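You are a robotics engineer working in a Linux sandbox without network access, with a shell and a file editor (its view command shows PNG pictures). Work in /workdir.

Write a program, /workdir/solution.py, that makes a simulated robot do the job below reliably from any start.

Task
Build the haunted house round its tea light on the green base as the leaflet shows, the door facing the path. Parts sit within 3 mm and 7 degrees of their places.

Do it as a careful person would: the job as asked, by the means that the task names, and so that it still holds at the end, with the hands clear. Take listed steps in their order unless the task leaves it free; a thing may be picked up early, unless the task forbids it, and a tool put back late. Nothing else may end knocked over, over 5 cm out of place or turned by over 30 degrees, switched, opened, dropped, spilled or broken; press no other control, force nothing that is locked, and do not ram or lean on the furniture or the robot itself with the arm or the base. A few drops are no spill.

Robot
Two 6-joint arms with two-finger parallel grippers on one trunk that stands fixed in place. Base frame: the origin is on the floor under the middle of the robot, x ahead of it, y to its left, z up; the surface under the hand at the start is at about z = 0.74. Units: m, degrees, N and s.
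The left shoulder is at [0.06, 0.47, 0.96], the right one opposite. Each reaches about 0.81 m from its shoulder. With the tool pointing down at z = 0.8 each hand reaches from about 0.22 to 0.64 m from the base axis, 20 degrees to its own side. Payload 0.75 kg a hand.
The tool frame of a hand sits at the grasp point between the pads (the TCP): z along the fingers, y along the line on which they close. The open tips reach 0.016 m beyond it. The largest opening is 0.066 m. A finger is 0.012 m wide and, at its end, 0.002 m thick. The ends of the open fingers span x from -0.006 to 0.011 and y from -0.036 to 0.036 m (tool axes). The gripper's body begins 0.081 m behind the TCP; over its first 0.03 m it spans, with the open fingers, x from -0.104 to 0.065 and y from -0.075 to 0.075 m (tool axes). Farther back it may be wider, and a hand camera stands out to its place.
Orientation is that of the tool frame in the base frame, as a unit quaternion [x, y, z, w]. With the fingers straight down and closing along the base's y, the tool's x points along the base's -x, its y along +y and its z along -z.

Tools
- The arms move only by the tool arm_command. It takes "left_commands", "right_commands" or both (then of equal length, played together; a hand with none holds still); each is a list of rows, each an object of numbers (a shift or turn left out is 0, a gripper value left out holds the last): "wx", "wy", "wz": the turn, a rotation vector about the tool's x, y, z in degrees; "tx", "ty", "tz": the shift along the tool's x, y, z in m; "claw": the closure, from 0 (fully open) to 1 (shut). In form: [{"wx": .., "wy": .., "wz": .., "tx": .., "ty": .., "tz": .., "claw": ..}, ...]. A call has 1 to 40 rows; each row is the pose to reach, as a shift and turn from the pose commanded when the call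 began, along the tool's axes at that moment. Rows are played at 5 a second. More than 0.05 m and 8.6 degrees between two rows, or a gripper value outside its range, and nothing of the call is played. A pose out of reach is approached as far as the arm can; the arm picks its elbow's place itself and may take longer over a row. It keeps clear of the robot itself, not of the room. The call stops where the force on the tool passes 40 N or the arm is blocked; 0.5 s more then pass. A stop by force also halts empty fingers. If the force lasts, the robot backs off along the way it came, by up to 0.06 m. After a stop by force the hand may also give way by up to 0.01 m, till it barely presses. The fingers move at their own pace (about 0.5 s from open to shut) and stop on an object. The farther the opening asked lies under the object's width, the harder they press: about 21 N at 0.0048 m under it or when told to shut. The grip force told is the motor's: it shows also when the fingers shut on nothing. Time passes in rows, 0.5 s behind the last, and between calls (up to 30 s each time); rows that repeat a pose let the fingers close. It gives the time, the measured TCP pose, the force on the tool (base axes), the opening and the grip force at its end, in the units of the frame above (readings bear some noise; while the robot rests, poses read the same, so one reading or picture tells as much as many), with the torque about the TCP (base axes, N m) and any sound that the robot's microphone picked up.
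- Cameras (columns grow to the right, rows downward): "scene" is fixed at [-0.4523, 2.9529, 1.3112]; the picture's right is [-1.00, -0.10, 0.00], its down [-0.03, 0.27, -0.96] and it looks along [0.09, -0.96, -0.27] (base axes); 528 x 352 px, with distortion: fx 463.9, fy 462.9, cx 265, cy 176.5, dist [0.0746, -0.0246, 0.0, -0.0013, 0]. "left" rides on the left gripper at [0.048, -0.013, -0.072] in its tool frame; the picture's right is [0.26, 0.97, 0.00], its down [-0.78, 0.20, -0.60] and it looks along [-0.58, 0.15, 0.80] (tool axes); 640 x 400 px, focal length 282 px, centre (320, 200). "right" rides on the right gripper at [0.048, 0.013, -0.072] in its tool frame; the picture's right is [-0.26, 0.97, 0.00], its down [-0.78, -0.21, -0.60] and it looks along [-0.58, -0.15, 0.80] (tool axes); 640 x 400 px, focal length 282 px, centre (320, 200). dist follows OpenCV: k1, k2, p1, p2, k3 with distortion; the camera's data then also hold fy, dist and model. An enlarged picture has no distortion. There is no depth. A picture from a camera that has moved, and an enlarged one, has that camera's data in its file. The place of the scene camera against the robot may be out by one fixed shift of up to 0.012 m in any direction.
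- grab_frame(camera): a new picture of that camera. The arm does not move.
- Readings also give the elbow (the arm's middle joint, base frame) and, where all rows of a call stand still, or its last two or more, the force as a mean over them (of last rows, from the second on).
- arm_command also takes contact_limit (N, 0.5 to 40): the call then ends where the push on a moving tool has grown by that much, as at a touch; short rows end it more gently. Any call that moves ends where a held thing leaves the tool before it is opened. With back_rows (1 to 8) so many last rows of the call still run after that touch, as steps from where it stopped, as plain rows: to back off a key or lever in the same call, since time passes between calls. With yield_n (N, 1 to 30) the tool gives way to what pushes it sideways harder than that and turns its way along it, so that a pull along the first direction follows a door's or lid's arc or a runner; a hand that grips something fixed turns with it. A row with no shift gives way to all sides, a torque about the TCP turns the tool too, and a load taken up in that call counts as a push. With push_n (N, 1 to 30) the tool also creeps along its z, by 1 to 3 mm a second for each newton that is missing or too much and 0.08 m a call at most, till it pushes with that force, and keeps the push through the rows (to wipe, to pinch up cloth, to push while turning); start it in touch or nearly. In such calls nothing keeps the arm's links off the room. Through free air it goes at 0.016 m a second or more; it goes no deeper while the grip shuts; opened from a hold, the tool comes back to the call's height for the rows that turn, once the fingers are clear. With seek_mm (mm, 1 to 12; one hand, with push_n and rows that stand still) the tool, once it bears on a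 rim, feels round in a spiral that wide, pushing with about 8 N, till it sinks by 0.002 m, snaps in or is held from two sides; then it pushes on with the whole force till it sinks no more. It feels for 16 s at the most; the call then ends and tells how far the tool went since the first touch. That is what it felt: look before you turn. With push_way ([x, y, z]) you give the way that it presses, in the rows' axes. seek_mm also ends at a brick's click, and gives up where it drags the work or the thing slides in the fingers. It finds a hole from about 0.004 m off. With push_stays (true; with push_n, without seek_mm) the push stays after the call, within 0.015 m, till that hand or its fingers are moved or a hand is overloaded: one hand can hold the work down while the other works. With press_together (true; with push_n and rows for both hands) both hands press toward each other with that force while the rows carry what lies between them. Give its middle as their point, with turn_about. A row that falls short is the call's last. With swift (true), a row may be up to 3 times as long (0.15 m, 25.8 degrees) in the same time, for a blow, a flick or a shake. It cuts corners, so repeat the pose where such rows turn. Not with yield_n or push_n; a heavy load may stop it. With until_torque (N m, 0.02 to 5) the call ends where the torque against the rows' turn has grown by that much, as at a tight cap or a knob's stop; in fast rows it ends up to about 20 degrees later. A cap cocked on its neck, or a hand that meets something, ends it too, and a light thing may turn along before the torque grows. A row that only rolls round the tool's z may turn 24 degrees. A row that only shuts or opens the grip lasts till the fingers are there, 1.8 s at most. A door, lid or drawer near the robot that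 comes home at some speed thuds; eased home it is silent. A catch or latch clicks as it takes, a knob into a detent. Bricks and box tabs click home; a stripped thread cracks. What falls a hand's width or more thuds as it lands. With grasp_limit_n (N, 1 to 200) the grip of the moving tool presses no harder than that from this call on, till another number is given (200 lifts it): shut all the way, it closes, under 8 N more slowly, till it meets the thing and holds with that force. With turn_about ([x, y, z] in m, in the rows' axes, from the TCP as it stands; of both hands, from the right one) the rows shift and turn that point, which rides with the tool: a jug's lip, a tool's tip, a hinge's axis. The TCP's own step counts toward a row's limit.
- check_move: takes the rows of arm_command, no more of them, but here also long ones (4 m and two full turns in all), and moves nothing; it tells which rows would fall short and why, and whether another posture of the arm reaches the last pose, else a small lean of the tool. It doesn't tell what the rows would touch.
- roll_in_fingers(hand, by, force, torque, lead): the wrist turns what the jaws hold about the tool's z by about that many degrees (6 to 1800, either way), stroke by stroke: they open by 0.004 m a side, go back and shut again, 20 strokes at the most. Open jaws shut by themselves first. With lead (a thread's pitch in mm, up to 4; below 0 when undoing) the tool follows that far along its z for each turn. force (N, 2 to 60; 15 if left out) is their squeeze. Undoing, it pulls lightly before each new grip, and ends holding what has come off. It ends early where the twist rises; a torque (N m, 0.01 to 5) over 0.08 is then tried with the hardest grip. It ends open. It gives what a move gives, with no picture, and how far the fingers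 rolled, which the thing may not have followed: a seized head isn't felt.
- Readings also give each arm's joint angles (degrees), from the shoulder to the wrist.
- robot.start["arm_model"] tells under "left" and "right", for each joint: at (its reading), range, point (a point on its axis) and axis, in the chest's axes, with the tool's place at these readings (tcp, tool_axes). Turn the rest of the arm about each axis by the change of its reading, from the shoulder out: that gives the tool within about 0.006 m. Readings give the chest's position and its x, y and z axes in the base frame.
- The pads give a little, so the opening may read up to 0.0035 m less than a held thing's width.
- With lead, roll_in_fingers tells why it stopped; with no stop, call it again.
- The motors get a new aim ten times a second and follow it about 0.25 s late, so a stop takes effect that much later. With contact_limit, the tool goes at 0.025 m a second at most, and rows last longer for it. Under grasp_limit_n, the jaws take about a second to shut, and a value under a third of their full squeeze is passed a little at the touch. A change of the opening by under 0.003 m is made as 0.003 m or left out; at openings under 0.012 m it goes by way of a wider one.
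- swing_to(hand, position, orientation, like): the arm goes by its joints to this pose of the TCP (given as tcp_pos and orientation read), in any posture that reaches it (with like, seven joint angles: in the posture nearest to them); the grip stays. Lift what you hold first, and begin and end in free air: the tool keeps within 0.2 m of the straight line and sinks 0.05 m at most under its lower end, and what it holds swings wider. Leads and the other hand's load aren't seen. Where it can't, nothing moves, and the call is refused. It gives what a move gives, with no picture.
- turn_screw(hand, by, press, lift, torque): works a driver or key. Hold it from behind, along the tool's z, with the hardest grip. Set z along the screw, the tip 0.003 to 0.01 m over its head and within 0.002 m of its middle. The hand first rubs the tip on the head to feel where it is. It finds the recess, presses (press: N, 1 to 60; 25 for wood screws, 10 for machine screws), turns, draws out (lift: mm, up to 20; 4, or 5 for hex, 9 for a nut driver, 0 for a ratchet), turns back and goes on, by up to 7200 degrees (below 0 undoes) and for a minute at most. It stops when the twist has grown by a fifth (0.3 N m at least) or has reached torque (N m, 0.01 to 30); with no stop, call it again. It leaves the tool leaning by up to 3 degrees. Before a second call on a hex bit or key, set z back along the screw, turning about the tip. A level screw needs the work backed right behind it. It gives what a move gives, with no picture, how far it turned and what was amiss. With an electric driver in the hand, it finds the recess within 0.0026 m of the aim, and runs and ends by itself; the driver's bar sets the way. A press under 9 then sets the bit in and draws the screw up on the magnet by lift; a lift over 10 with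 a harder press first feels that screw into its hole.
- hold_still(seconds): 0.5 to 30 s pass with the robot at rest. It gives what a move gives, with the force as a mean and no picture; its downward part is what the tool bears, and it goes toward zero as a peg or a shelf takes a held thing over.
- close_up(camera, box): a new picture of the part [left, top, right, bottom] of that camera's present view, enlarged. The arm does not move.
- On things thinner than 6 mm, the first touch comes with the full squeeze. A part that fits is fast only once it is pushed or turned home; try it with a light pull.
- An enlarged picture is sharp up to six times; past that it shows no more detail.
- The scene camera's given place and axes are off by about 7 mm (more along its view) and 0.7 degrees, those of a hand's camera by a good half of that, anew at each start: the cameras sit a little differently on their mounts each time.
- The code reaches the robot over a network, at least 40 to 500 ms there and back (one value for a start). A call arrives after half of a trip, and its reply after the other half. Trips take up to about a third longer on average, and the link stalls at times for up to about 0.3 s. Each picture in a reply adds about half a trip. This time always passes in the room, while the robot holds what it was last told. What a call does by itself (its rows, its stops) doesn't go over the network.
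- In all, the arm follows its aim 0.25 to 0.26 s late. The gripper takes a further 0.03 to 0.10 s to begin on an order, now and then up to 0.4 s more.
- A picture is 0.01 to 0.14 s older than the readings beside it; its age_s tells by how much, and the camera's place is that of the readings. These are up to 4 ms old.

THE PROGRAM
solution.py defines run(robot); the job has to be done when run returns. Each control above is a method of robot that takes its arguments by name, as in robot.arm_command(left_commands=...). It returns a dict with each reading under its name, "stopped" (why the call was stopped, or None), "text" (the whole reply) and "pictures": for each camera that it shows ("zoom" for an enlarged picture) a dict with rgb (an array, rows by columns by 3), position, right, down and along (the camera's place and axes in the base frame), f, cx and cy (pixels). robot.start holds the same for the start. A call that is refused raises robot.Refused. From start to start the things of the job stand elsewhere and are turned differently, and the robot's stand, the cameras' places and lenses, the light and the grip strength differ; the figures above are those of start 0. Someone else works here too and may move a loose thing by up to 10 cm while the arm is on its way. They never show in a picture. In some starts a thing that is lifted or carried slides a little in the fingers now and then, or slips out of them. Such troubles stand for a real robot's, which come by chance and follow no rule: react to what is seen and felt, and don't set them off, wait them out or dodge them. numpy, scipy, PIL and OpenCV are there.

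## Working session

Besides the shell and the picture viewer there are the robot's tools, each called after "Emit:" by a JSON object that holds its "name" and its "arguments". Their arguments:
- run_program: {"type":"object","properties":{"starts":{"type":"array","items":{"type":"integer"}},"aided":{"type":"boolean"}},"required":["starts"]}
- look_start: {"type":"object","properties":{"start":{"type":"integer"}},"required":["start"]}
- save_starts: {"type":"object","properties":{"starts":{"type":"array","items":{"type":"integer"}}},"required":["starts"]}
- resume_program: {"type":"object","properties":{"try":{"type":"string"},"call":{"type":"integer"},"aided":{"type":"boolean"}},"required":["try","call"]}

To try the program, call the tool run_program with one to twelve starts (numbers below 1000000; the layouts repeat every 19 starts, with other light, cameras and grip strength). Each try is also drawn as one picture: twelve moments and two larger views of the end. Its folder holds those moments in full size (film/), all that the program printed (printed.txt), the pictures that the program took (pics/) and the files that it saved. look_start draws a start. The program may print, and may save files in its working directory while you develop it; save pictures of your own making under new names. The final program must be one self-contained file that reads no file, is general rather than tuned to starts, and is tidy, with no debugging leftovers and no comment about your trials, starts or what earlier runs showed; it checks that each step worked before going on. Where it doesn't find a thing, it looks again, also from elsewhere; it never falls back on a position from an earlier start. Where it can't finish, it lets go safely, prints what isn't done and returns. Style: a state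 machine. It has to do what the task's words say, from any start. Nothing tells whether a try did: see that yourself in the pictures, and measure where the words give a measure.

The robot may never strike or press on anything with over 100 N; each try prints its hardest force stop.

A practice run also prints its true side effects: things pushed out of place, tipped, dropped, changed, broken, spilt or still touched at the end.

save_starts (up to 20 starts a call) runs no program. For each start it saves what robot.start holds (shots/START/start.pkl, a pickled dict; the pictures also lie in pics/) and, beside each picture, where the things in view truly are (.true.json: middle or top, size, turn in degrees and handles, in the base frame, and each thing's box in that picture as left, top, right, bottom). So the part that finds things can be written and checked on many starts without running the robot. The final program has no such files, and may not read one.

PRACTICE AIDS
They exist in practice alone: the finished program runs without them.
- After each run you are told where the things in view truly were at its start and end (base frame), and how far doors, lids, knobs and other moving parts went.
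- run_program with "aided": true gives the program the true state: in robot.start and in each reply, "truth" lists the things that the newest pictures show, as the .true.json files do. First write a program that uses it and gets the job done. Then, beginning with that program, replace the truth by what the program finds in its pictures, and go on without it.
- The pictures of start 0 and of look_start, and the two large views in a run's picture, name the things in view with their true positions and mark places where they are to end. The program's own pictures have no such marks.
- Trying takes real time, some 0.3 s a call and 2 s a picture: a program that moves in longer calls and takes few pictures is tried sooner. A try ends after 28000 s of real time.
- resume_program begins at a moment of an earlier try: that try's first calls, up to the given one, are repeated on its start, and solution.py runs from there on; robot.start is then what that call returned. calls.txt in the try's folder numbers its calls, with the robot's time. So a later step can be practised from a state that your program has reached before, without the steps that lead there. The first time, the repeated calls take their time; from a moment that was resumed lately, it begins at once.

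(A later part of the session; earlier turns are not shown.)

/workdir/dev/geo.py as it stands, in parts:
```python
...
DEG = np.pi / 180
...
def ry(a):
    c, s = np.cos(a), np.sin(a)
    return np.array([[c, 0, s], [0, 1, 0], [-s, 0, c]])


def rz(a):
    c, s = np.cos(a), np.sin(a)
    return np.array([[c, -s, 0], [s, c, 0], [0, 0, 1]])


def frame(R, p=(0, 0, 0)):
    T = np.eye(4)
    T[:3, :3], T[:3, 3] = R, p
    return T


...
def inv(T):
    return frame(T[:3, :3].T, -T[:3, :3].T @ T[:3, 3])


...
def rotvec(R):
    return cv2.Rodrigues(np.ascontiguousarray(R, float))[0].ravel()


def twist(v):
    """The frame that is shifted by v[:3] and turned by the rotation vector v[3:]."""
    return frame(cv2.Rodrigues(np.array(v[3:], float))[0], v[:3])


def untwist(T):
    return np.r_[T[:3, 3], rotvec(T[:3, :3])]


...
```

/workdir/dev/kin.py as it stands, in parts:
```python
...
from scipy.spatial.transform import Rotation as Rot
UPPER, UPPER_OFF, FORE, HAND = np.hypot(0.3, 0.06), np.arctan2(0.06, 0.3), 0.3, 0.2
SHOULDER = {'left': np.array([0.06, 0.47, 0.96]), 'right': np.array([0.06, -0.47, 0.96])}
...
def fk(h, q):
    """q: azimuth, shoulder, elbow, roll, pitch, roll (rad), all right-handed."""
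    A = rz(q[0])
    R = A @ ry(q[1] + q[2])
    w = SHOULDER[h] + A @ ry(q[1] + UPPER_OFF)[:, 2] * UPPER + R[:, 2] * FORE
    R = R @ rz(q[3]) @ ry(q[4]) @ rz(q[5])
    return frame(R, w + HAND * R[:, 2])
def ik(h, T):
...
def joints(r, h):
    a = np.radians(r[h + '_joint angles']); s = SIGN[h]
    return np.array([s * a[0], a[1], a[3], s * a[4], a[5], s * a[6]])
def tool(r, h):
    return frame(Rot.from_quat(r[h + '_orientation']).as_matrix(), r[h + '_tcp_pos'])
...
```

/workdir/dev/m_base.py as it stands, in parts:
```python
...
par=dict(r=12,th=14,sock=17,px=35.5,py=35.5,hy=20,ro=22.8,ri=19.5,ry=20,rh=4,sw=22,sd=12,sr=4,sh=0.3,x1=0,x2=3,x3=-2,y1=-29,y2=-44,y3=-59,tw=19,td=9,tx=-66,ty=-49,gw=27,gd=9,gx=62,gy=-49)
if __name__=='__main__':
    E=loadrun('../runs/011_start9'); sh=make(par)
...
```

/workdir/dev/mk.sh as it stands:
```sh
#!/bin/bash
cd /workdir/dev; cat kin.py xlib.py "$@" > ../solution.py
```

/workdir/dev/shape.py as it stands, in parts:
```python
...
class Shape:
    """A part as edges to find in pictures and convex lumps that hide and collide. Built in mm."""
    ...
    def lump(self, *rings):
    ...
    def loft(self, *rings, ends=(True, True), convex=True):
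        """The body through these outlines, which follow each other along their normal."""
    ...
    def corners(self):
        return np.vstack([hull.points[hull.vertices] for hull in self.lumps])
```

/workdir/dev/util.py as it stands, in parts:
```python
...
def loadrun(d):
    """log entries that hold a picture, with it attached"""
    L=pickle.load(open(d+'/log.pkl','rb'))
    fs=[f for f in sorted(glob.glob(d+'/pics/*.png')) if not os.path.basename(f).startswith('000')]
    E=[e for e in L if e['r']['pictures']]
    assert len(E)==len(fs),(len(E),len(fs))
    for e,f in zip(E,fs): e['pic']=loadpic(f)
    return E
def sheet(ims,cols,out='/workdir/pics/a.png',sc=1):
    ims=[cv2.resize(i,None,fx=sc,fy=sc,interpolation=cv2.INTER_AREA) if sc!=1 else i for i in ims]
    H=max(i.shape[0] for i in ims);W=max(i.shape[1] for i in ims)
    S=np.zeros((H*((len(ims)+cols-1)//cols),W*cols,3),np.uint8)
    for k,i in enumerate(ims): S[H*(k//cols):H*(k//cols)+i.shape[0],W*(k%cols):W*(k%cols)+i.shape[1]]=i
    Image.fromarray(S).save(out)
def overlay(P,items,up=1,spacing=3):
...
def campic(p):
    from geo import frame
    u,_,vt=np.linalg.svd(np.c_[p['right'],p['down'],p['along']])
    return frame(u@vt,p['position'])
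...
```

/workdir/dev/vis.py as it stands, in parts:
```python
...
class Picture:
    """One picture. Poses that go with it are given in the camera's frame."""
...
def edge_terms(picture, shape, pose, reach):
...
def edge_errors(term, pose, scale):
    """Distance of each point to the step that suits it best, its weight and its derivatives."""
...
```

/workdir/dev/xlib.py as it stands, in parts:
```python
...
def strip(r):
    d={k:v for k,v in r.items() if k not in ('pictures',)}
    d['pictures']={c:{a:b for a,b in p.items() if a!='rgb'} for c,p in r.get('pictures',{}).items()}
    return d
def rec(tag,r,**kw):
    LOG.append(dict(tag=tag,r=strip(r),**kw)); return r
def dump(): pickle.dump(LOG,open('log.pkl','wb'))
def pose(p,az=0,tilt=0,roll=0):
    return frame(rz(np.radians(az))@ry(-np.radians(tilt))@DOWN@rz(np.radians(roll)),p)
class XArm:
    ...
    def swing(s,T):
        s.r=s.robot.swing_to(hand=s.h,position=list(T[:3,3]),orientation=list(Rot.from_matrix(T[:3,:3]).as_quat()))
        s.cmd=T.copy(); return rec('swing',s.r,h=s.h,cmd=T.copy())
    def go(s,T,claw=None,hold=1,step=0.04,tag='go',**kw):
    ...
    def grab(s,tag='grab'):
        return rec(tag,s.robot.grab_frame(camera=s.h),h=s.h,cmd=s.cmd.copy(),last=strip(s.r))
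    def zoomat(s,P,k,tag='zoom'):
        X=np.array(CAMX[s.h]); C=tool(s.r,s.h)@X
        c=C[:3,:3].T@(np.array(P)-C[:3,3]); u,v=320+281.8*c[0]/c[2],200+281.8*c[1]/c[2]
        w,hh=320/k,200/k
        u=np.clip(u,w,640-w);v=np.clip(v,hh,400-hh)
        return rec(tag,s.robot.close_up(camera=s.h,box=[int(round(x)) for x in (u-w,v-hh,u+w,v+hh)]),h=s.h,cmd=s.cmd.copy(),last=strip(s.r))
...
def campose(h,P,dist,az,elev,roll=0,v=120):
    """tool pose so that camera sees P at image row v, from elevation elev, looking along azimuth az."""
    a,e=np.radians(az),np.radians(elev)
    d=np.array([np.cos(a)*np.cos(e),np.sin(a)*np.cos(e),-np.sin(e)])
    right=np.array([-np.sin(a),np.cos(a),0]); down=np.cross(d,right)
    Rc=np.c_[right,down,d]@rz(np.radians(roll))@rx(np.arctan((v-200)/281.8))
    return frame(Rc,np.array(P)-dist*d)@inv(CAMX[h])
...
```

View /workdir/pics/a.png

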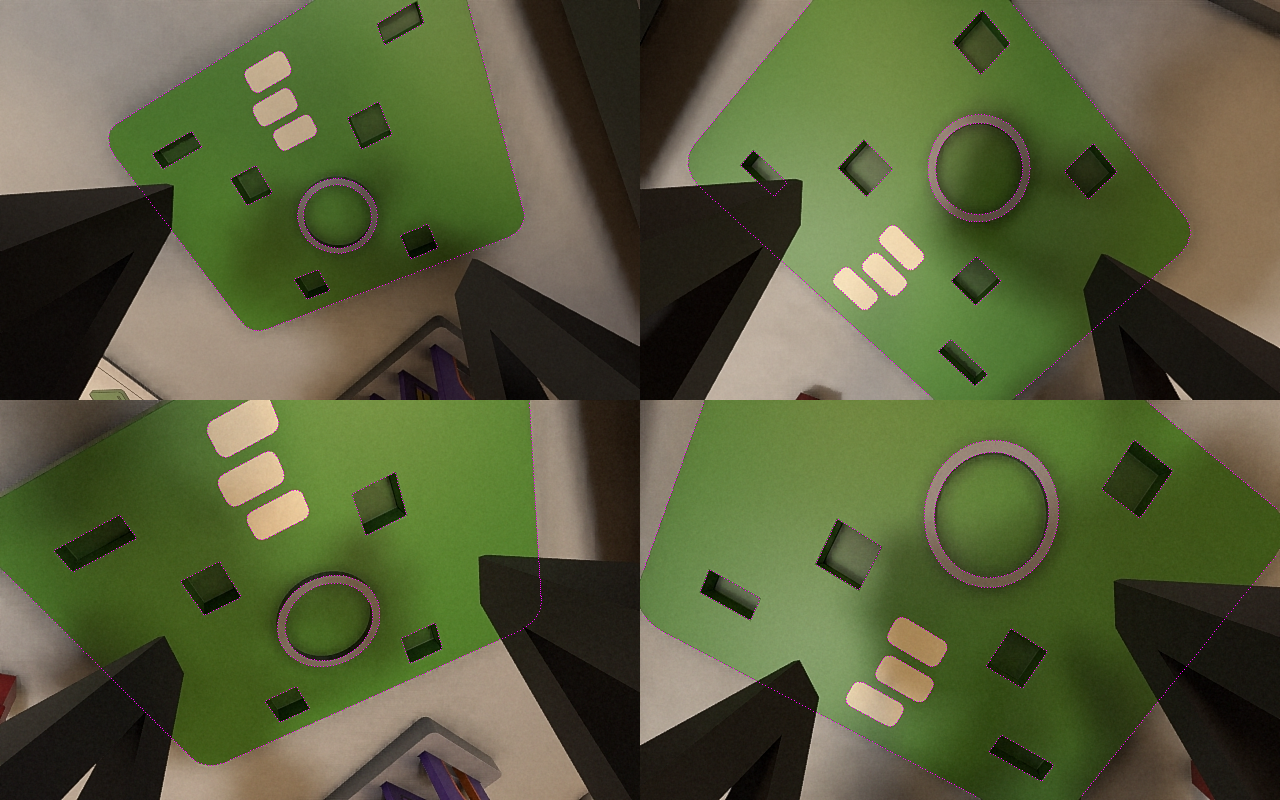

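```bash
cd /workdir/dev
cat > m_kin.py <<'EOF'
from util import *
from geo import *
import kin,sys
from scipy.spatial.transform import Rotation as Rot
D=pickle.load(open(sys.argv[1],'rb'))
B=frame(rz(-9*DEG),[0.306,0.062,0.74])
def feats(h,q):
    # gravity moments about each joint (m), for point masses at the elbow, wrist, tool
    A=rz(q[0]); R=A@ry(q[1]+q[2]); el=kin.SHOULDER[h]+A@ry(q[1]+kin.UPPER_OFF)[:,2]*kin.UPPER; w=el+R[:,2]*0.3
    R4=R@rz(q[3]); T=kin.fk(h,q); m=w+0.1*T[:3,2]; g=np.array([0,0,-1.])
    mo=lambda ax,p,c: ax@np.cross(c-p,g)
    return np.array([0,mo(A[:,1],kin.SHOULDER[h],0.3*el+0.3*w+0.4*m),mo(A[:,1],el,0.4*w+0.6*m),mo(R[:,2],w,m),mo(R4[:,1],w,m),mo(T[:3,2],w,m-0.03*T[:3,0])])
for h in ('left','right'):
    d=[x for x in D if x[0]==h]
    Xs=[inv(kin.tool(x[1],h))@x[3] for x in d]
    X=frame(Rot.from_matrix([x[:3,:3] for x in Xs]).mean().as_matrix(),np.mean([x[:3,3] for x in Xs],0))
    print(h,'given X',X[:3,3]*1e3,'scatter',np.std([untwist(inv(X)@x) for x in Xs],0)*[1e3,1e3,1e3,57,57,57])
    Q=np.array([kin.ik(h,x[3]@inv(X)) for x in d]); C=[B@inv(x[4]) for x in d]
    G=np.array([feats(h,q) for q in Q]); S=np.sign(np.diff(np.vstack([Q[:1]*0,Q]),axis=0))
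    def res(x,raw=False):
        out=[]
        for q,c,g,s in zip(Q,C,G,S):
            T=twist(x[24:30])@kin.fk(h,q+x[:6]+x[12:18]*g+x[18:24]*s+x[30:36]*(q-Q.mean(0)))@twist(x[6:12])
            out.append(untwist(inv(T)@c@inv(X)))
        out=np.array(out)*[1e3,1e3,1e3,57.3,57.3,57.3]
        return out if raw else (out*[1,1,1,4,4,4]).ravel()
    print('raw mean',res(np.zeros(36),1).mean(0),'sd',res(np.zeros(36),1).std(0))
    for name,idx in [('off+X',range(12)),('+grav',range(18)),('+grav+world',list(range(18))+list(range(24,30))),('+back',range(30)),('+scale',list(range(18))+list(range(24,36)))]:
        idx=list(idx)
        def f(y):
            x=np.zeros(36);x[idx]=y; return np.r_[res(x),x*np.r_[[5]*6,[100]*3,[50]*3,[1]*6,[5]*6,[100]*3,[30]*3,[1]*6]]
        r=least_squares(f,np.zeros(len(idx))); x=np.zeros(36);x[idx]=r.x
        print(name,'res',res(x,1).std(0),'\n   off',x[:6]/DEG,'X',x[6:9]*1e3,x[9:12]/DEG,'grav',x[12:18]/DEG,'back',x[18:24]/DEG,'W',x[24:27]*1e3,x[27:30]/DEG,'sc',x[30:]*100)
EOF
python3 m_kin.py cal9.pkl
```

```text
left given X [ 48.61 -12.85 -72.36] scatter [0.53 0.42 0.35 0.09 0.05 0.05]
raw mean [ 0.    2.65 -1.28 -0.08  0.56  3.62] sd [1.28 1.08 0.35 0.82 0.72 0.34]
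off+X res [0.5  0.4  0.36 0.1  0.09 0.05] 
   off [-0.22  0.34 -0.35  1.04  0.5   3.14] X [-0.07  2.58 -2.32] [-0.07  0.34  0.03] grav [0. 0. 0. 0. 0. 0.] back [0. 0. 0. 0. 0. 0.] W [0. 0. 0.] [0. 0. 0.] sc [0. 0. 0. 0. 0. 0.]
+grav res [0.42 0.37 0.27 0.11 0.1  0.05] 
   off [-0.22  0.57 -0.3   1.05  0.46  3.13] X [-0.06  2.57 -2.6 ] [-0.07  0.34  0.03] grav [-0.   -0.49 -0.14 -2.59 -0.24 -2.31] back [0. 0. 0. 0. 0. 0.] W [0. 0. 0.] [0. 0. 0.] sc [0. 0. 0. 0. 0. 0.]
+grav+world res [0.17 0.17 0.23 0.05 0.05 0.03] 
   off [-0.32 -0.12  0.16  1.04  0.33  2.74] X [-0.1   2.14 -0.98] [-0.11  0.35  0.03] grav [ 0.    0.22  0.26  1.05  0.83 -0.82] back [0. 0. 0. 0. 0. 0.] W [0.97 0.05 1.24] [-0.01  0.04 -0.3 ] sc [0. 0. 0. 0. 0. 0.]
+back res [0.16 0.16 0.22 0.06 0.05 0.03] 
   off [-0.32 -0.13  0.13  1.04  0.33  2.75] X [-0.1   2.13 -1.01] [-0.1   0.35  0.03] grav [-0.    0.25  0.35  0.14  0.79 -0.81] back [-0.   -0.    0.01 -0.02  0.    0.  ] W [1.   0.15 1.23] [-0.01  0.04 -0.3 ] sc [0. 0. 0. 0. 0. 0.]
+scale res [0.17 0.17 0.22 0.06 0.05 0.03] 
   off [-0.31 -0.32  0.3   1.04  0.34  2.75] X [-0.12  2.14 -0.79] [-0.11  0.35  0.03] grav [ 0.    0.69 -0.21  1.45  1.61 -1.15] back [0. 0. 0. 0. 0. 0.] W [ 0.98 -0.16  1.39] [-0.02  0.04 -0.31] sc [ 0.07 -0.15  0.03  0.04  0.08  0.01]
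right given X [ 47.82  12.69 -73.43] scatter [0.55 0.41 0.43 0.06 0.05 0.05]
raw mean [-3.14  0.03  2.96 -0.71 -0.35 -2.07] sd [3.66 2.82 0.4  0.7  0.82 0.16]
off+X res [0.36 0.59 0.21 0.12 0.12 0.05] 
   off [ 0.21 -0.07  0.03  0.65 -0.98 -2.06] X [-2.2  -2.48  3.53] [-0.26  0.01 -0.02] grav [0. 0. 0. 0. 0. 0.] back [0. 0. 0. 0. 0. 0.] W [0. 0. 0.] [0. 0. 0.] sc [0. 0. 0. 0. 0. 0.]
+grav res [0.34 0.56 0.18 0.12 0.11 0.03] 
   off [ 0.21 -0.31  0.28  0.64 -0.94 -2.05] X [-2.24 -2.49  3.91] [-0.26  0.01 -0.02] grav [ 0.    0.41 -0.75  2.81 -2.08 -4.2 ] back [0. 0. 0. 0. 0. 0.] W [0. 0. 0.] [0. 0. 0.] sc [0. 0. 0. 0. 0. 0.]
+grav+world res [0.14 0.14 0.14 0.03 0.04 0.02] 
   off [ 0.22  0.01 -0.35  0.62 -0.76 -2.85] X [-2.08 -3.06  2.94] [-0.33  0.04 -0.03] grav [ 0.    0.18 -0.43  0.03  0.77  0.37] back [0. 0. 0. 0. 0. 0.] W [-3.06  2.57 -1.12] [-0.03  0.12 -0.82] sc [0. 0. 0. 0. 0. 0.]
+back res [0.14 0.13 0.13 0.03 0.04 0.02] 
   off [ 0.22 -0.   -0.42  0.62 -0.76 -2.84] X [-2.08 -3.05  2.82] [-0.33  0.04 -0.03] grav [-0.    0.23 -0.2  -0.42  0.63  0.64] back [-0.01 -0.    0.   -0.01 -0.   -0.01] W [-3.05  2.39 -1.22] [-0.04  0.12 -0.83] sc [0. 0. 0. 0. 0. 0.]
+scale res [0.14 0.13 0.14 0.03 0.04 0.02] 
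   off [ 0.23  0.07 -0.36  0.61 -0.75 -2.85] X [-2.07 -3.06  2.84] [-0.33  0.04 -0.03] grav [-0.    0.03 -0.4   1.94  0.57  0.64] back [0. 0. 0. 0. 0. 0.] W [-3.07  2.51 -1.25] [-0.03  0.12 -0.83] sc [-0.03  0.03 -0.02  0.28 -0.03 -0.01]
```

```bash
cd /workdir/dev
python3 - <<'EOF'
from util import *
from geo import *
import kin
L=pickle.load(open('../runs/011_start9/log.pkl','rb'))
D=pickle.load(open('cal9.pkl','rb'))
print(L[4]['r'].keys(), L[3]['r'].keys())
for h in ('left','right'):
    d=[x for x in D if x[0]==h]
    from scipy.spatial.transform import Rotation as Rot
    Xs=[inv(kin.tool(x[1],h))@x[3] for x in d]
    X=frame(Rot.from_matrix([x[:3,:3] for x in Xs]).mean().as_matrix(),np.mean([x[:3,3] for x in Xs],0))
    A=np.array([np.degrees(kin.ik(h,x[3]@inv(X))-kin.joints(x[1],h)) for x in d]); print('cam-joints',A.mean(0),A.std(0))
    A=np.array([np.degrees(kin.ik(h,kin.tool(x[1],h))-kin.joints(x[1],h)) for x in d]); print('tcp-joints',A.mean(0),A.std(0))
    A=np.array([(x[3]@inv(X))[:3,3]-kin.fk(h,kin.joints(x[1],h))[:3,3] for x in d])*1e3; print('cam-fk',A.mean(0),A.std(0))
    A=np.array([kin.tool(x[1],h)[:3,3]-kin.fk(h,kin.joints(x[1],h))[:3,3] for x in d])*1e3; print('tcp-fk',A.mean(0),A.std(0))
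    A=np.array([kin.tool(x[1],h)[:3,3]-(x[3]@inv(X))[:3,3] for x in d])*1e3; print('tcp-cam',A.mean(0),A.std(0))
    print(np.array([np.array(x[1]['chest position'])*1e3 for x in d]).std(0))
# idle hand readings
print(np.array([e['r']['right_tcp_pos'] for e in L[2:40] if 'right_tcp_pos' in e['r']])[:12].T*1e3)
print(np.array([e['r']['right_joint angles'] for e in L[2:40] if 'right_tcp_pos' in e['r']])[:12].T)
EOF
```

```text
dict_keys(['stopped', 'text', 'time_s', 'left_tcp_pos', 'left_orientation', 'left_contact_force', 'left_ft_torque', 'left_width', 'left_grip_force', 'left_joint angles', 'left_elbow', 'right_tcp_pos', 'right_orientation', 'right_contact_force', 'right_ft_torque', 'right_width', 'right_grip_force', 'right_joint angles', 'right_elbow', 'chest position', 'chest axes', 'pictures']) dict_keys(['stopped', 'text', '1.60 times; it has an f, cx and cy of its own', 'pictures'])
cam-joints [ 0.05 -0.17  0.2   0.08 -0.03 -0.01] [0.03 0.05 0.07 0.05 0.04 0.04]
tcp-joints [ 0.   -0.11  0.08 -0.    0.01 -0.05] [0.03 0.05 0.08 0.08 0.09 0.08]
cam-fk [0.22 0.93 0.5 ] [0.32 0.33 0.31]
tcp-fk [-0.18  0.27  0.48] [0.27 0.25 0.29]
tcp-cam [-0.4  -0.66 -0.01] [0.23 0.23 0.13]
[0. 0. 0.]
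cam-joints [-0.03 -0.01 -0.13 -0.03  0.05  0.02] [0.05 0.19 0.36 0.03 0.17 0.05]
tcp-joints [ 0.   -0.15  0.16  0.01 -0.06  0.03] [0.04 0.08 0.16 0.06 0.12 0.08]
cam-fk [0.44 0.07 0.74] [0.44 0.47 0.36]
tcp-fk [-0.13 -0.21  0.63] [0.31 0.23 0.33]
tcp-cam [-0.58 -0.28 -0.11] [0.31 0.45 0.16]
[0. 0. 0.]
[[ 350.3  350.1  349.9  349.6  349.5  349.4  349.3  349.3  349.3  349.3  349.3  349.2]
 [-449.3 -449.4 -449.5 -449.7 -449.8 -449.9 -449.9 -450.  -450.  -450.1 -450.1 -450.1]
 [ 992.3  992.2  992.1  992.2  992.2  992.3  992.5  992.6  992.8  993.   993.1  993.2]]
[[  4.1   4.1   4.1   4.1   4.    4.    4.    4.    4.    4.    4.    4. ]
 [-10.  -10.1 -10.1 -10.2 -10.2 -10.3 -10.3 -10.4 -10.4 -10.4 -10.5 -10.5]
 [  0.    0.    0.    0.    0.    0.    0.    0.    0.    0.    0.    0. ]
 [114.2 114.3 114.4 114.4 114.5 114.5 114.5 114.5 114.5 114.5 114.5 114.5]
 [  0.    0.    0.    0.    0.   -0.1  -0.1  -0.1  -0.1  -0.1  -0.1  -0.1]
 [ 77.6  77.6  77.5  77.5  77.5  77.5  77.5  77.4  77.4  77.4  77.4  77.4]
 [  4.1   4.1   4.1   4.1   4.1   4.1   4.1   4.1   4.1   4.1   4.1   4.1]]
```

```bash
cd /workdir/dev; python3 - <<'EOF'
from util import *
from geo import *
import kin
from scipy.spatial.transform import Rotation as Rot
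for run in ('011_start9','011_start28'):
  E=loadrun('../runs/'+run)
  for h in ('left','right'):
    d=[e for e in E if e['h']==h]
    T=[kin.tool(e['last'],h) for e in d]; C=[campic(e['pic']) for e in d]
    def f(x): return np.array([untwist(inv(c)@twist(x[:6])@t@twist(x[6:])) for t,c in zip(T,C)])*[1e3,1e3,1e3,57,57,57]
    r=least_squares(lambda x:f(x).ravel(),np.r_[np.zeros(6),untwist(inv(T[0])@C[0])])
    print(run,h,r.x[:3]*1e3,r.x[3:6]/DEG,r.x[6:9]*1e3,r.x[9:]/DEG,f(r.x).std(0))
    def g(x):
        kin.UPPER_OFF=x[3]; kin.UPPER=x[4]; kin.FORE=x[5]; kin.HAND=x[6]
        return np.array([kin.fk(h,kin.joints(e['last'],h))[:3,3]+x[:3]-t[:3,3] for e,t in zip(d,T)])*1e3
    x0=np.r_[0,0,0,np.arctan2(.06,.3),np.hypot(.3,.06),.3,.2]
    r=least_squares(lambda x:np.r_[g(x).ravel(),(x-x0)*100],x0); print('   ',r.x[:3]*1e3,r.x[3]/DEG,r.x[4:]*1e3,g(r.x).std(0)); g(x0)
    A=np.array([rotvec(t[:3,:3]@kin.fk(h,kin.joints(e['last'],h))[:3,:3].T) for e,t in zip(d,T)])/DEG; print('   ',A.mean(0),A.std(0))
    print('   elbow',np.array([np.array(e['last'][h+'_elbow'])-kin.SHOULDER[h] for e in d]).__pow__(2).sum(1).__pow__(.5).mean()*1e3)
print(E[0]['last']['left_tcp_pos'],E[0]['last']['left_orientation'],E[0]['last']['left_elbow'])
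EOF
```

```text
011_start9 left [ 0.69  0.74 -0.21] [-0.01 -0.02 -0.04] [ 48.37 -12.94 -72.47] [-31.18 -23.95  72.4 ] [0.14 0.14 0.13 0.08 0.05 0.05]
    [ 0.43 -0.71 -0.28] 11.209624801009104 [305.16 299.67 199.1 ] [0.26 0.23 0.23]
    [-0.01 -0.    0.04] [0.09 0.07 0.07]
   elbow 305.8212630829049
011_start9 right [1.53 0.03 1.1 ] [ 0.   -0.05  0.06] [ 48.35  12.95 -72.26] [-25.7  -33.44 100.85] [0.14 0.18 0.16 0.06 0.04 0.04]
    [ 0.    0.07 -0.18] 11.233819929992842 [306.11 299.86 199.61] [0.3  0.2  0.34]
    [ 0.06 -0.01 -0.04] [0.07 0.05 0.06]
   elbow 305.91349870777657
011_start28 left [-1.44  0.61 -0.03] [ 0.02  0.02 -0.05] [ 48.23 -12.83 -72.52] [-31.14 -24.    72.48] [0.17 0.17 0.16 0.05 0.04 0.05]
    [0.   0.06 0.44] 11.196403181058686 [305.66 300.42 199.95] [0.19 0.22 0.24]
    [-0.   -0.02  0.06] [0.07 0.06 0.06]
   elbow 305.85858904200666
011_start28 right [-0.61  0.38  1.31] [-0.    0.    0.06] [ 48.27  12.86 -72.46] [-25.68 -33.4  100.92] [0.18 0.2  0.14 0.07 0.06 0.04]
    [ 0.12 -0.02  0.3 ] 11.254729453941104 [305.77 299.95 199.86] [0.26 0.21 0.33]
    [ 0.   -0.01 -0.06] [0.07 0.05 0.05]
   elbow 305.95715786779584
[0.2704, 0.0349, 0.9246] [-0.367, 0.93, -0.027, 0.014] [0.1379, 0.3041, 1.2049]
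```

```bash
cd /workdir
sed -i 's/np.arctan2(0.06, 0.3)/np.radians(11.22)/' dev/kin.py
cat > dev/e6.py <<'EOF'
def run(robot):
    A={h:XArm(robot,h) for h in ('left','right')}
    L,R=A['left'],A['right']
    park={'left':pose([0.35,0.45,1.0],0),'right':pose([0.35,-0.45,1.0],0)}
    def zoom(a,box,tag): rec(tag,robot.close_up(camera=a.h,box=box),h=a.h,cmd=a.cmd.copy(),last=strip(a.r))
    for a,p,az in ((L,[0.55,0.10,0.80],-37),(R,[0.52,-0.1,0.80],37)):
        a.swing(pose(p,az,10))
        for c in (0,0.33,0.66,0.9):
            a.go(a.cmd,claw=c,hold=4)
            a.grab('fing'); zoom(a,[190,70,450,232],'fing')
        a.go(a.cmd,claw=0,hold=4)
        a.swing(park[a.h])
    P=[0.40,0.08,0.92]
    R.swing(campose('right',P,0.27,58,25,0,150))
    for roll in (-150,-105,-60,-15,30,75,120):
        L.swing(pose([0.40,0.08,0.88],-50,0,roll)); L.r=R.r=robot.hold_still(seconds=0.5)
        R.zoomat(P,2,'grip')
    L.swing(park['left']); R.swing(park['right'])
    for h,P,d,k,vs in [('left',[0.347,0.242,0.765],0.3,2.8,[(-38,45),(-90,60),(20,60),(-38,85)]),
                     ('left',[0.536,0.28,0.765],0.3,3.6,[(-22,25),(-70,45),(30,50)]),
                     ('left',[0.476,0.389,0.758],0.28,4.5,[(-10,28),(-65,45),(45,50),(-10,80)]),
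                     ('left',[0.445,0.025,0.756],0.2,6,[(-50,30),(-10,55)]),
                     ('left',[0.216,0.388,0.758],0.22,6,[(-30,65),(-30,85)]),
                     ('right',[0.31,-0.208,0.765],0.33,2.4,[(46,45),(100,60),(-10,60),(46,85)]),
                     ('right',[0.322,-0.247,0.78],0.26,5,[(16,50)]),
                     ('right',[0.298,-0.165,0.78],0.26,5,[(16,50)]),
                     ('right',[0.239,-0.172,0.77],0.24,6,[(16,62)]),
                     ('right',[0.36,-0.171,0.80],0.2,6,[(16,55),(60,80)])]:
        a=A[h]
        if h=='right' and L.cmd[1,3]!=0.45: L.swing(park['left'])
        for az,el in vs:
            try: a.swing(campose(h,P,d,az,el,0,110))
            except robot.Refused as e: print(P,az,el,e); continue
            a.r=robot.hold_still(seconds=0.5); a.zoomat(P,k,'part')
    dump()
EOF
dev/mk.sh e6.py
```

```text
(no output)
```

Emit:
{"name": "run_program", "arguments": {"starts": [9]}}

```text
start 9: the program ran to its end; ended at 142 s after 127 calls; force stops 0; side effects: none; picture: runs/012_start9/film.png
truly, at the start (base frame, m): graveyard base middle [0.306, 0.062, 0.749], turned -9.0 degrees; window wall middle [0.393, 0.256, 0.776], turned -73.0 degrees; window wall middle [0.362, 0.247, 0.776], turned -73.0 degrees; window wall middle [0.332, 0.238, 0.776], turned -73.0 degrees; door wall middle [0.301, 0.228, 0.776], turned -73.0 degrees; grooved corner post middle [0.348, -0.129, 0.782], turned -74.0 degrees; grooved corner post middle [0.36, -0.171, 0.782], turned -74.0 degrees; grooved corner post middle [0.372, -0.213, 0.782], turned -74.0 degrees; grooved corner post middle [0.384, -0.256, 0.782], turned -74.0 degrees; upper storey middle [0.536, 0.28, 0.768], turned -168.0 degrees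; slate roof middle [0.476, 0.389, 0.758], turned 2.0 degrees; chimney middle [0.445, 0.025, 0.756], turned -144.0 degrees; roof bat middle [0.322, -0.247, 0.775], turned -74.0 degrees; dead tree middle [0.298, -0.165, 0.778], turned -74.0 degrees; post holder middle [0.31, -0.208, 0.747], turned -74.0 degrees; wall holder middle [0.347, 0.242, 0.747], turned -73.0 degrees
truly, at the end (base frame, m): graveyard base middle [0.306, 0.062, 0.749], turned -9.0 degrees; battery tea light middle [0.216, 0.388, 0.758], turned -123.0 degrees; window wall middle [0.393, 0.256, 0.776], turned -73.0 degrees; window wall middle [0.362, 0.247, 0.776], turned -73.0 degrees; window wall middle [0.332, 0.238, 0.776], turned -73.0 degrees; door wall middle [0.301, 0.228, 0.776], turned -73.0 degrees; grooved corner post middle [0.348, -0.129, 0.782], turned -74.0 degrees; grooved corner post middle [0.36, -0.171, 0.782], turned -74.0 degrees; grooved corner post middle [0.372, -0.213, 0.782], turned -74.0 degrees; grooved corner post middle [0.384, -0.256, 0.782], turned -74.0 degrees; upper storey middle [0.536, 0.28, 0.768], turned -168.0 degrees; slate roof middle [0.476, 0.389, 0.758], turned 2.0 degrees; chimney middle [0.445, 0.025, 0.756], turned -144.0 degrees; chimney middle [0.309, -0.072, 0.756], turned 13.0 degrees; roof bat middle [0.322, -0.247, 0.775], turned -74.0 degrees; gravestone middle [0.239, -0.172, 0.766], turned -74.0 degrees
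```

```bash
cd /workdir/dev; rm -f ../pics/?.png; python3 -c "
from util import *
E=loadrun('../runs/012_start9')
print([(i,e['tag'],e['h'][0],e['last'][e['h']+'_width']) for i,e in enumerate(E)])
g=lambda i:(255*(E[i]['pic']['rgb']/255.)**0.6).astype(np.uint8)
sheet([g(i) for i in (0,1,4,5,8,9)],2)
sheet([g(i)[::-1,::-1] for i,e in enumerate(E) if e['tag']=='grip'],2,'../pics/b.png')
"
```

```text
[(0, 'fing', 'l', 0.0658), (1, 'fing', 'l', 0.0658), (2, 'fing', 'l', 0.044), (3, 'fing', 'l', 0.044), (4, 'fing', 'l', 0.023), (5, 'fing', 'l', 0.023), (6, 'fing', 'l', 0.0059), (7, 'fing', 'l', 0.0059), (8, 'fing', 'r', 0.0661), (9, 'fing', 'r', 0.0661), (10, 'fing', 'r', 0.044), (11, 'fing', 'r', 0.044), (12, 'fing', 'r', 0.0221), (13, 'fing', 'r', 0.0221), (14, 'fing', 'r', 0.0059), (15, 'fing', 'r', 0.0059), (16, 'grip', 'r', 0.0661), (17, 'grip', 'r', 0.0661), (18, 'grip', 'r', 0.0661), (19, 'grip', 'r', 0.0661), (20, 'grip', 'r', 0.0661), (21, 'grip', 'r', 0.0661), (22, 'grip', 'r', 0.0661), (23, 'part', 'l', 0.0661), (24, 'part', 'l', 0.0661), (25, 'part', 'l', 0.0661), (26, 'part', 'l', 0.0661), (27, 'part', 'l', 0.0661), (28, 'part', 'l', 0.0661), (29, 'part', 'l', 0.0661), (30, 'part', 'l', 0.0661), (31, 'part', 'l', 0.0661), (32, 'part', 'l', 0.0661), (33, 'part', 'l', 0.0661), (34, 'part', 'l', 0.0661), (35, 'part', 'l', 0.0661), (36, 'part', 'l', 0.0661), (37, 'part', 'l', 0.0661), (38, 'part', 'r', 0.0661), (39, 'part', 'r', 0.0661), (40, 'part', 'r', 0.0661), (41, 'part', 'r', 0.0661), (42, 'part', 'r', 0.0661), (43, 'part', 'r', 0.0661), (44, 'part', 'r', 0.0661), (45, 'part', 'r', 0.0661), (46, 'part', 'r', 0.0661)]
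```

View /workdir/pics/a.png

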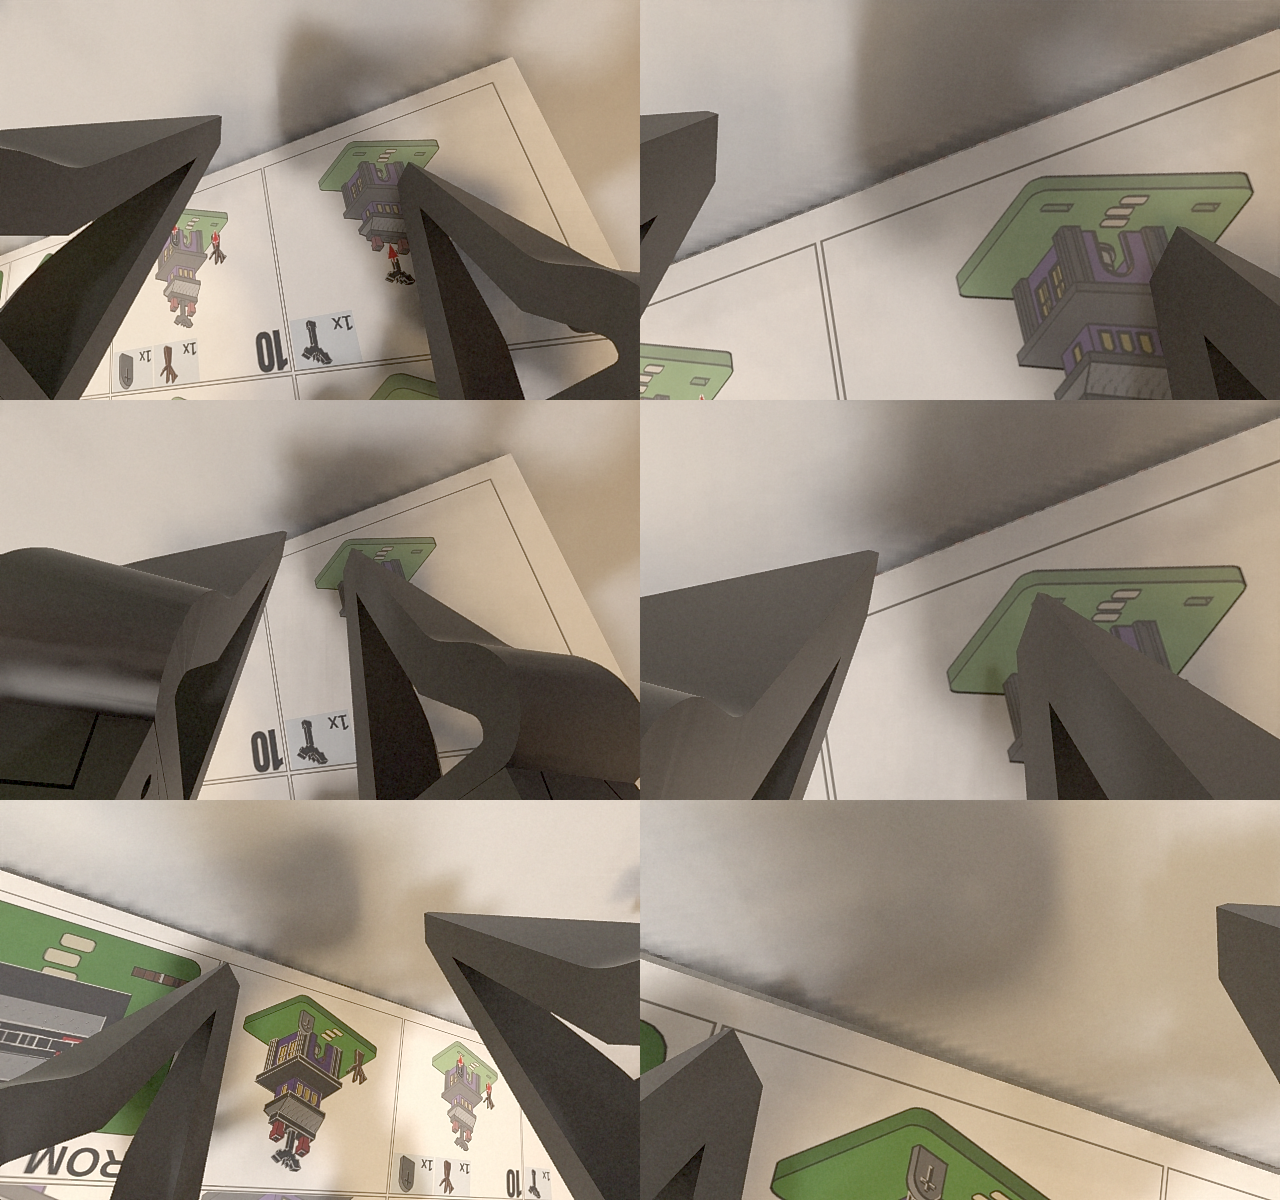

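View /workdir/pics/b.png

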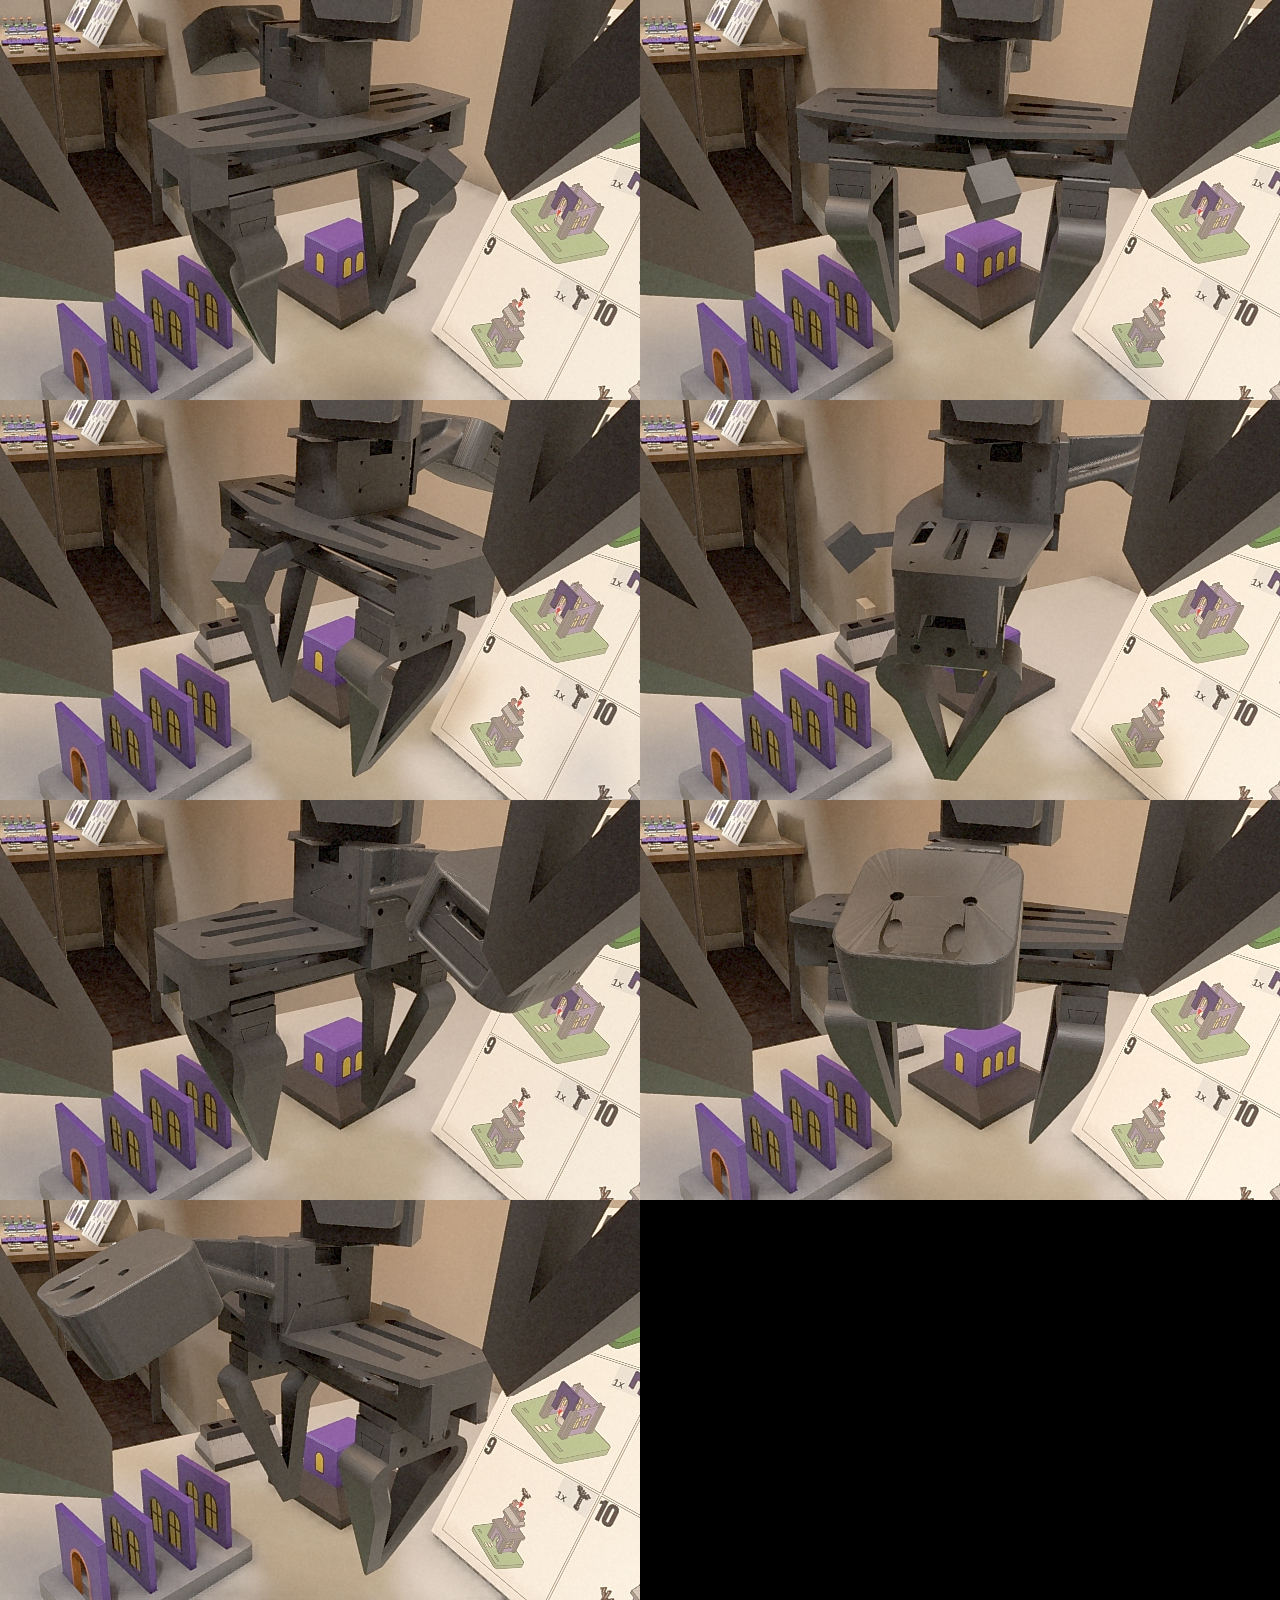

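```bash
cd /workdir/dev
cat > arm0.py <<'EOF'
from vis import *
#---
# ---------------------------------------------------------------- the arms' geometry

UPPER, UPPER_BEND, FORE, HAND = 0.3059, 11.22 * DEG, 0.3, 0.2
SHOULDER = {'left': np.array([0.06, 0.47, 0.96]), 'right': np.array([0.06, -0.47, 0.96])}
MOUNT = {'left': twist(np.r_[0.0483, -0.0129, -0.07245, np.array([-31.16, -23.97, 72.44]) * DEG]),
         'right': twist(np.r_[0.0483, 0.0129, -0.07245, np.array([-25.67, -33.42, 100.85]) * DEG])}
DOWN = np.diag([-1.0, 1.0, -1.0])


def forward(side, q):
    """The tool's frame for the six joint angles, each counted right-handed."""
    turned = rz(q[0])
    fore = turned @ ry(q[1] + q[2])
    wrist = SHOULDER[side] + turned @ ry(q[1] + UPPER_BEND)[:, 2] * UPPER + fore[:, 2] * FORE
    R = fore @ rz(q[3]) @ ry(q[4]) @ rz(q[5])
    return frame(R, wrist + HAND * R[:, 2])


def inverse(side, T):
    """The joint angles for a tool frame, elbow up and wrist unflipped; None if out of reach."""
    w = T[:3, 3] - HAND * T[:3, 2] - SHOULDER[side]
    c = (w @ w - UPPER ** 2 - FORE ** 2) / (2 * UPPER * FORE)
    if abs(c) > 1:
        return None
    bend = np.arccos(c)
    lift = np.arctan2(np.hypot(w[0], w[1]), w[2]) - np.arctan2(FORE * np.sin(bend), UPPER + FORE * c)
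    q = [np.arctan2(w[1], w[0]), lift - UPPER_BEND, bend + UPPER_BEND]
    M = (rz(q[0]) @ ry(q[1] + q[2])).T @ T[:3, :3]
    return np.array(q + [np.arctan2(M[1, 2], M[0, 2]), np.arccos(np.clip(M[2, 2], -1, 1)),
                         np.arctan2(M[2, 1], -M[2, 0])])

EOF
cat > off.py <<'EOF'
# offline helpers: calibration of start 9
from util import *
from arm0 import *
import kin
def woff(start):
    r=pickle.load(open(f'../shots/{start}/start.pkl','rb'))
    return {h:np.array(r['pictures'][h]['position'])-(kin.tool(r,h)@MOUNT[h])[:3,3] for h in ('left','right')}
def readq(h,C,w): C=C.copy(); C[:3,3]-=w[h]; return inverse(h,C@inv(MOUNT[h]))
def toolT(h,q,x): return frame(np.eye(3),SHOULDER[h])@twist(x[12:])@frame(np.eye(3),-SHOULDER[h])@forward(h,q+x[:6])
def camT(h,q,x): return toolT(h,q,x)@twist(x[6:12])@MOUNT[h]
SD=np.r_[np.array([.5,.5,.5,1,1,3])*DEG,[3*MM]*3,[.3*DEG]*3,[3*MM]*3,[.2*DEG]*2,.5*DEG]
def calib(D,B,w):
    X={}
    for h in ('left','right'):
        d=[x for x in D if x[0]==h]; Q=[readq(h,x[3],w) for x in d]
        f=lambda x:np.array([untwist(inv(camT(h,q,x)@e[4])@B) for q,e in zip(Q,d)])/np.r_[[.15*MM]*3,[.04*DEG]*3]
        r=least_squares(lambda y:np.r_[f(y*SD).ravel(),y],np.zeros(18)); X[h]=x=r.x*SD
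        print(h,'off',x[:6]/DEG,'mount',x[6:9]/MM,x[9:12]/DEG,'W',x[12:15]/MM,x[15:]/DEG,'res',f(x).std(0))
    return X
if __name__=='__main__':
    X=calib(pickle.load(open('cal9.pkl','rb')),frame(rz(-9*DEG),[0.306,0.062,0.74]),woff(9))
    pickle.dump(X,open('X9.pkl','wb'))
EOF
python3 off.py
cat > m_fing.py <<'EOF'
from off import *
X=pickle.load(open('X9.pkl','rb')); w=woff(9)
E=loadrun('../runs/012_start9')
def finger(p,sg,width):
    s=Shape(); k='a' if sg>0 else 'b'
    y=width/2/MM+p['gap']
    def ring(z,x0,x1,t,xo0,xo1): return np.array([[x0,sg*y,z],[x1,sg*y,z],[xo1,sg*(y+t),z],[xo0,sg*(y+t),z]])
    s.loft(ring(p['zt'],p[k+'x0'],p[k+'x1'],p['t0'],p[k+'x0'],p[k+'x1']),ring(-20,p[k+'x2'],p[k+'x3'],p['t1'],p[k+'x4'],p[k+'x5']),ends=(True,False))
    return s
def hand(p,width):
    s=Shape()
    for sg in (1,-1):
        f=finger(p,sg,width); s.edges=np.concatenate([s.edges,f.edges]); s.marked=np.r_[s.marked,f.marked*False]
        s.lump(f.corners()/MM)
    return s
par=dict(gap=0,zt=16,t0=1.5,t1=14,ax0=-3,ax1=8,ax2=-15,ax3=20,ax4=-15,ax5=20,bx0=-3,bx1=8,bx2=-15,bx3=20,bx4=-15,bx5=20)
V=[]
for i,e in enumerate(E[:23]):
    h=e['h']; P=Picture(e['pic'])
    if i<16:
        if i%2==0: continue
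        V.append((P,inv(twist(X[h][6:12])@MOUNT[h]),e['last'][h+'_width']))
    else:
        C=camT(h,readq(h,campic(e['pic']),w),X[h]); T=toolT('left',inverse('left',kin.tool(e['last'],'left')),X['left'])
        V.append((P,inv(C)@T,e['last']['left_width']))
def fitpar(par,reaches,V):
  keys=list(par)
  for reach in reaches:
    H=np.eye(len(keys))*0.5; g=np.zeros(len(keys))
    for P,T,wd in V:
        sh=hand(par,wd); t=edge_terms(P,sh,T,reach)
        if not t: continue
        dE=np.array([(hand({**par,k:par[k]+.01},wd).edges[:,:2]-sh.edges[:,:2])/.01 for k in keys])
        e,ww,J=edge_errors(t,T,reach)
        pts=t[1]; a,b=sh.edges[:,0],sh.edges[:,1]; d=b-a
        s=np.clip(((pts[:,None]-a)*d).sum(2)/np.maximum((d*d).sum(1),1e-14),0,1)
        k=np.linalg.norm(a+s[...,None]*d-pts[:,None],axis=2).argmin(1); s=s[np.arange(len(k)),k]
        Jp=((dE[:,k,0]*(1-s)[:,None]+dE[:,k,1]*s[:,None])*J[:,:3]).sum(2).T
        H+=Jp.T@(Jp*ww[:,None]); g+=Jp.T@(e*ww)
    for k,x in zip(keys,-np.linalg.solve(H,g)): par[k]+=x
  print({k:round(float(v),1) for k,v in par.items()})
if __name__=='__main__':
    fitpar(par,(30,25,20,15,10,8,5,4),V)
    ims=[]
    for i in (0,2,4,6,9,11):
        P,T,wd=V[i]; P.rgb=(255*(P.rgb/255.)**0.6).astype(np.uint8); ims.append(overlay(P,[(hand(par,wd),T)],spacing=2))
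    sheet(ims,2)
EOF
python3 m_fing.py
```

```text
left off [-0.33  0.05  0.12  1.03  0.36  2.73] mount [-0.13  2.16 -1.46] [-0.1   0.35  0.01] W [4.44 1.01 0.49] [-0.02  0.03 -0.33] res [1.06 0.68 1.18 1.43 1.28 0.9 ]
right off [-0.3   0.17 -0.48  0.61 -0.76 -2.85] mount [-2.12 -3.05  2.71] [-0.33  0.04 -0.03] W [-7.42  2.29 -0.37] [ 0.02  0.1  -0.31] res [0.78 0.71 0.91 0.85 0.96 0.52]
{'gap': 1.3, 'zt': 16.1, 't0': -1.3, 't1': 16.9, 'ax0': -3.9, 'ax1': 9.0, 'ax2': -7.2, 'ax3': 12.2, 'ax4': -13.5, 'ax5': 15.4, 'bx0': -2.3, 'bx1': 9.0, 'bx2': -12.5, 'bx3': 13.7, 'bx4': -13.9, 'bx5': 15.3}
```

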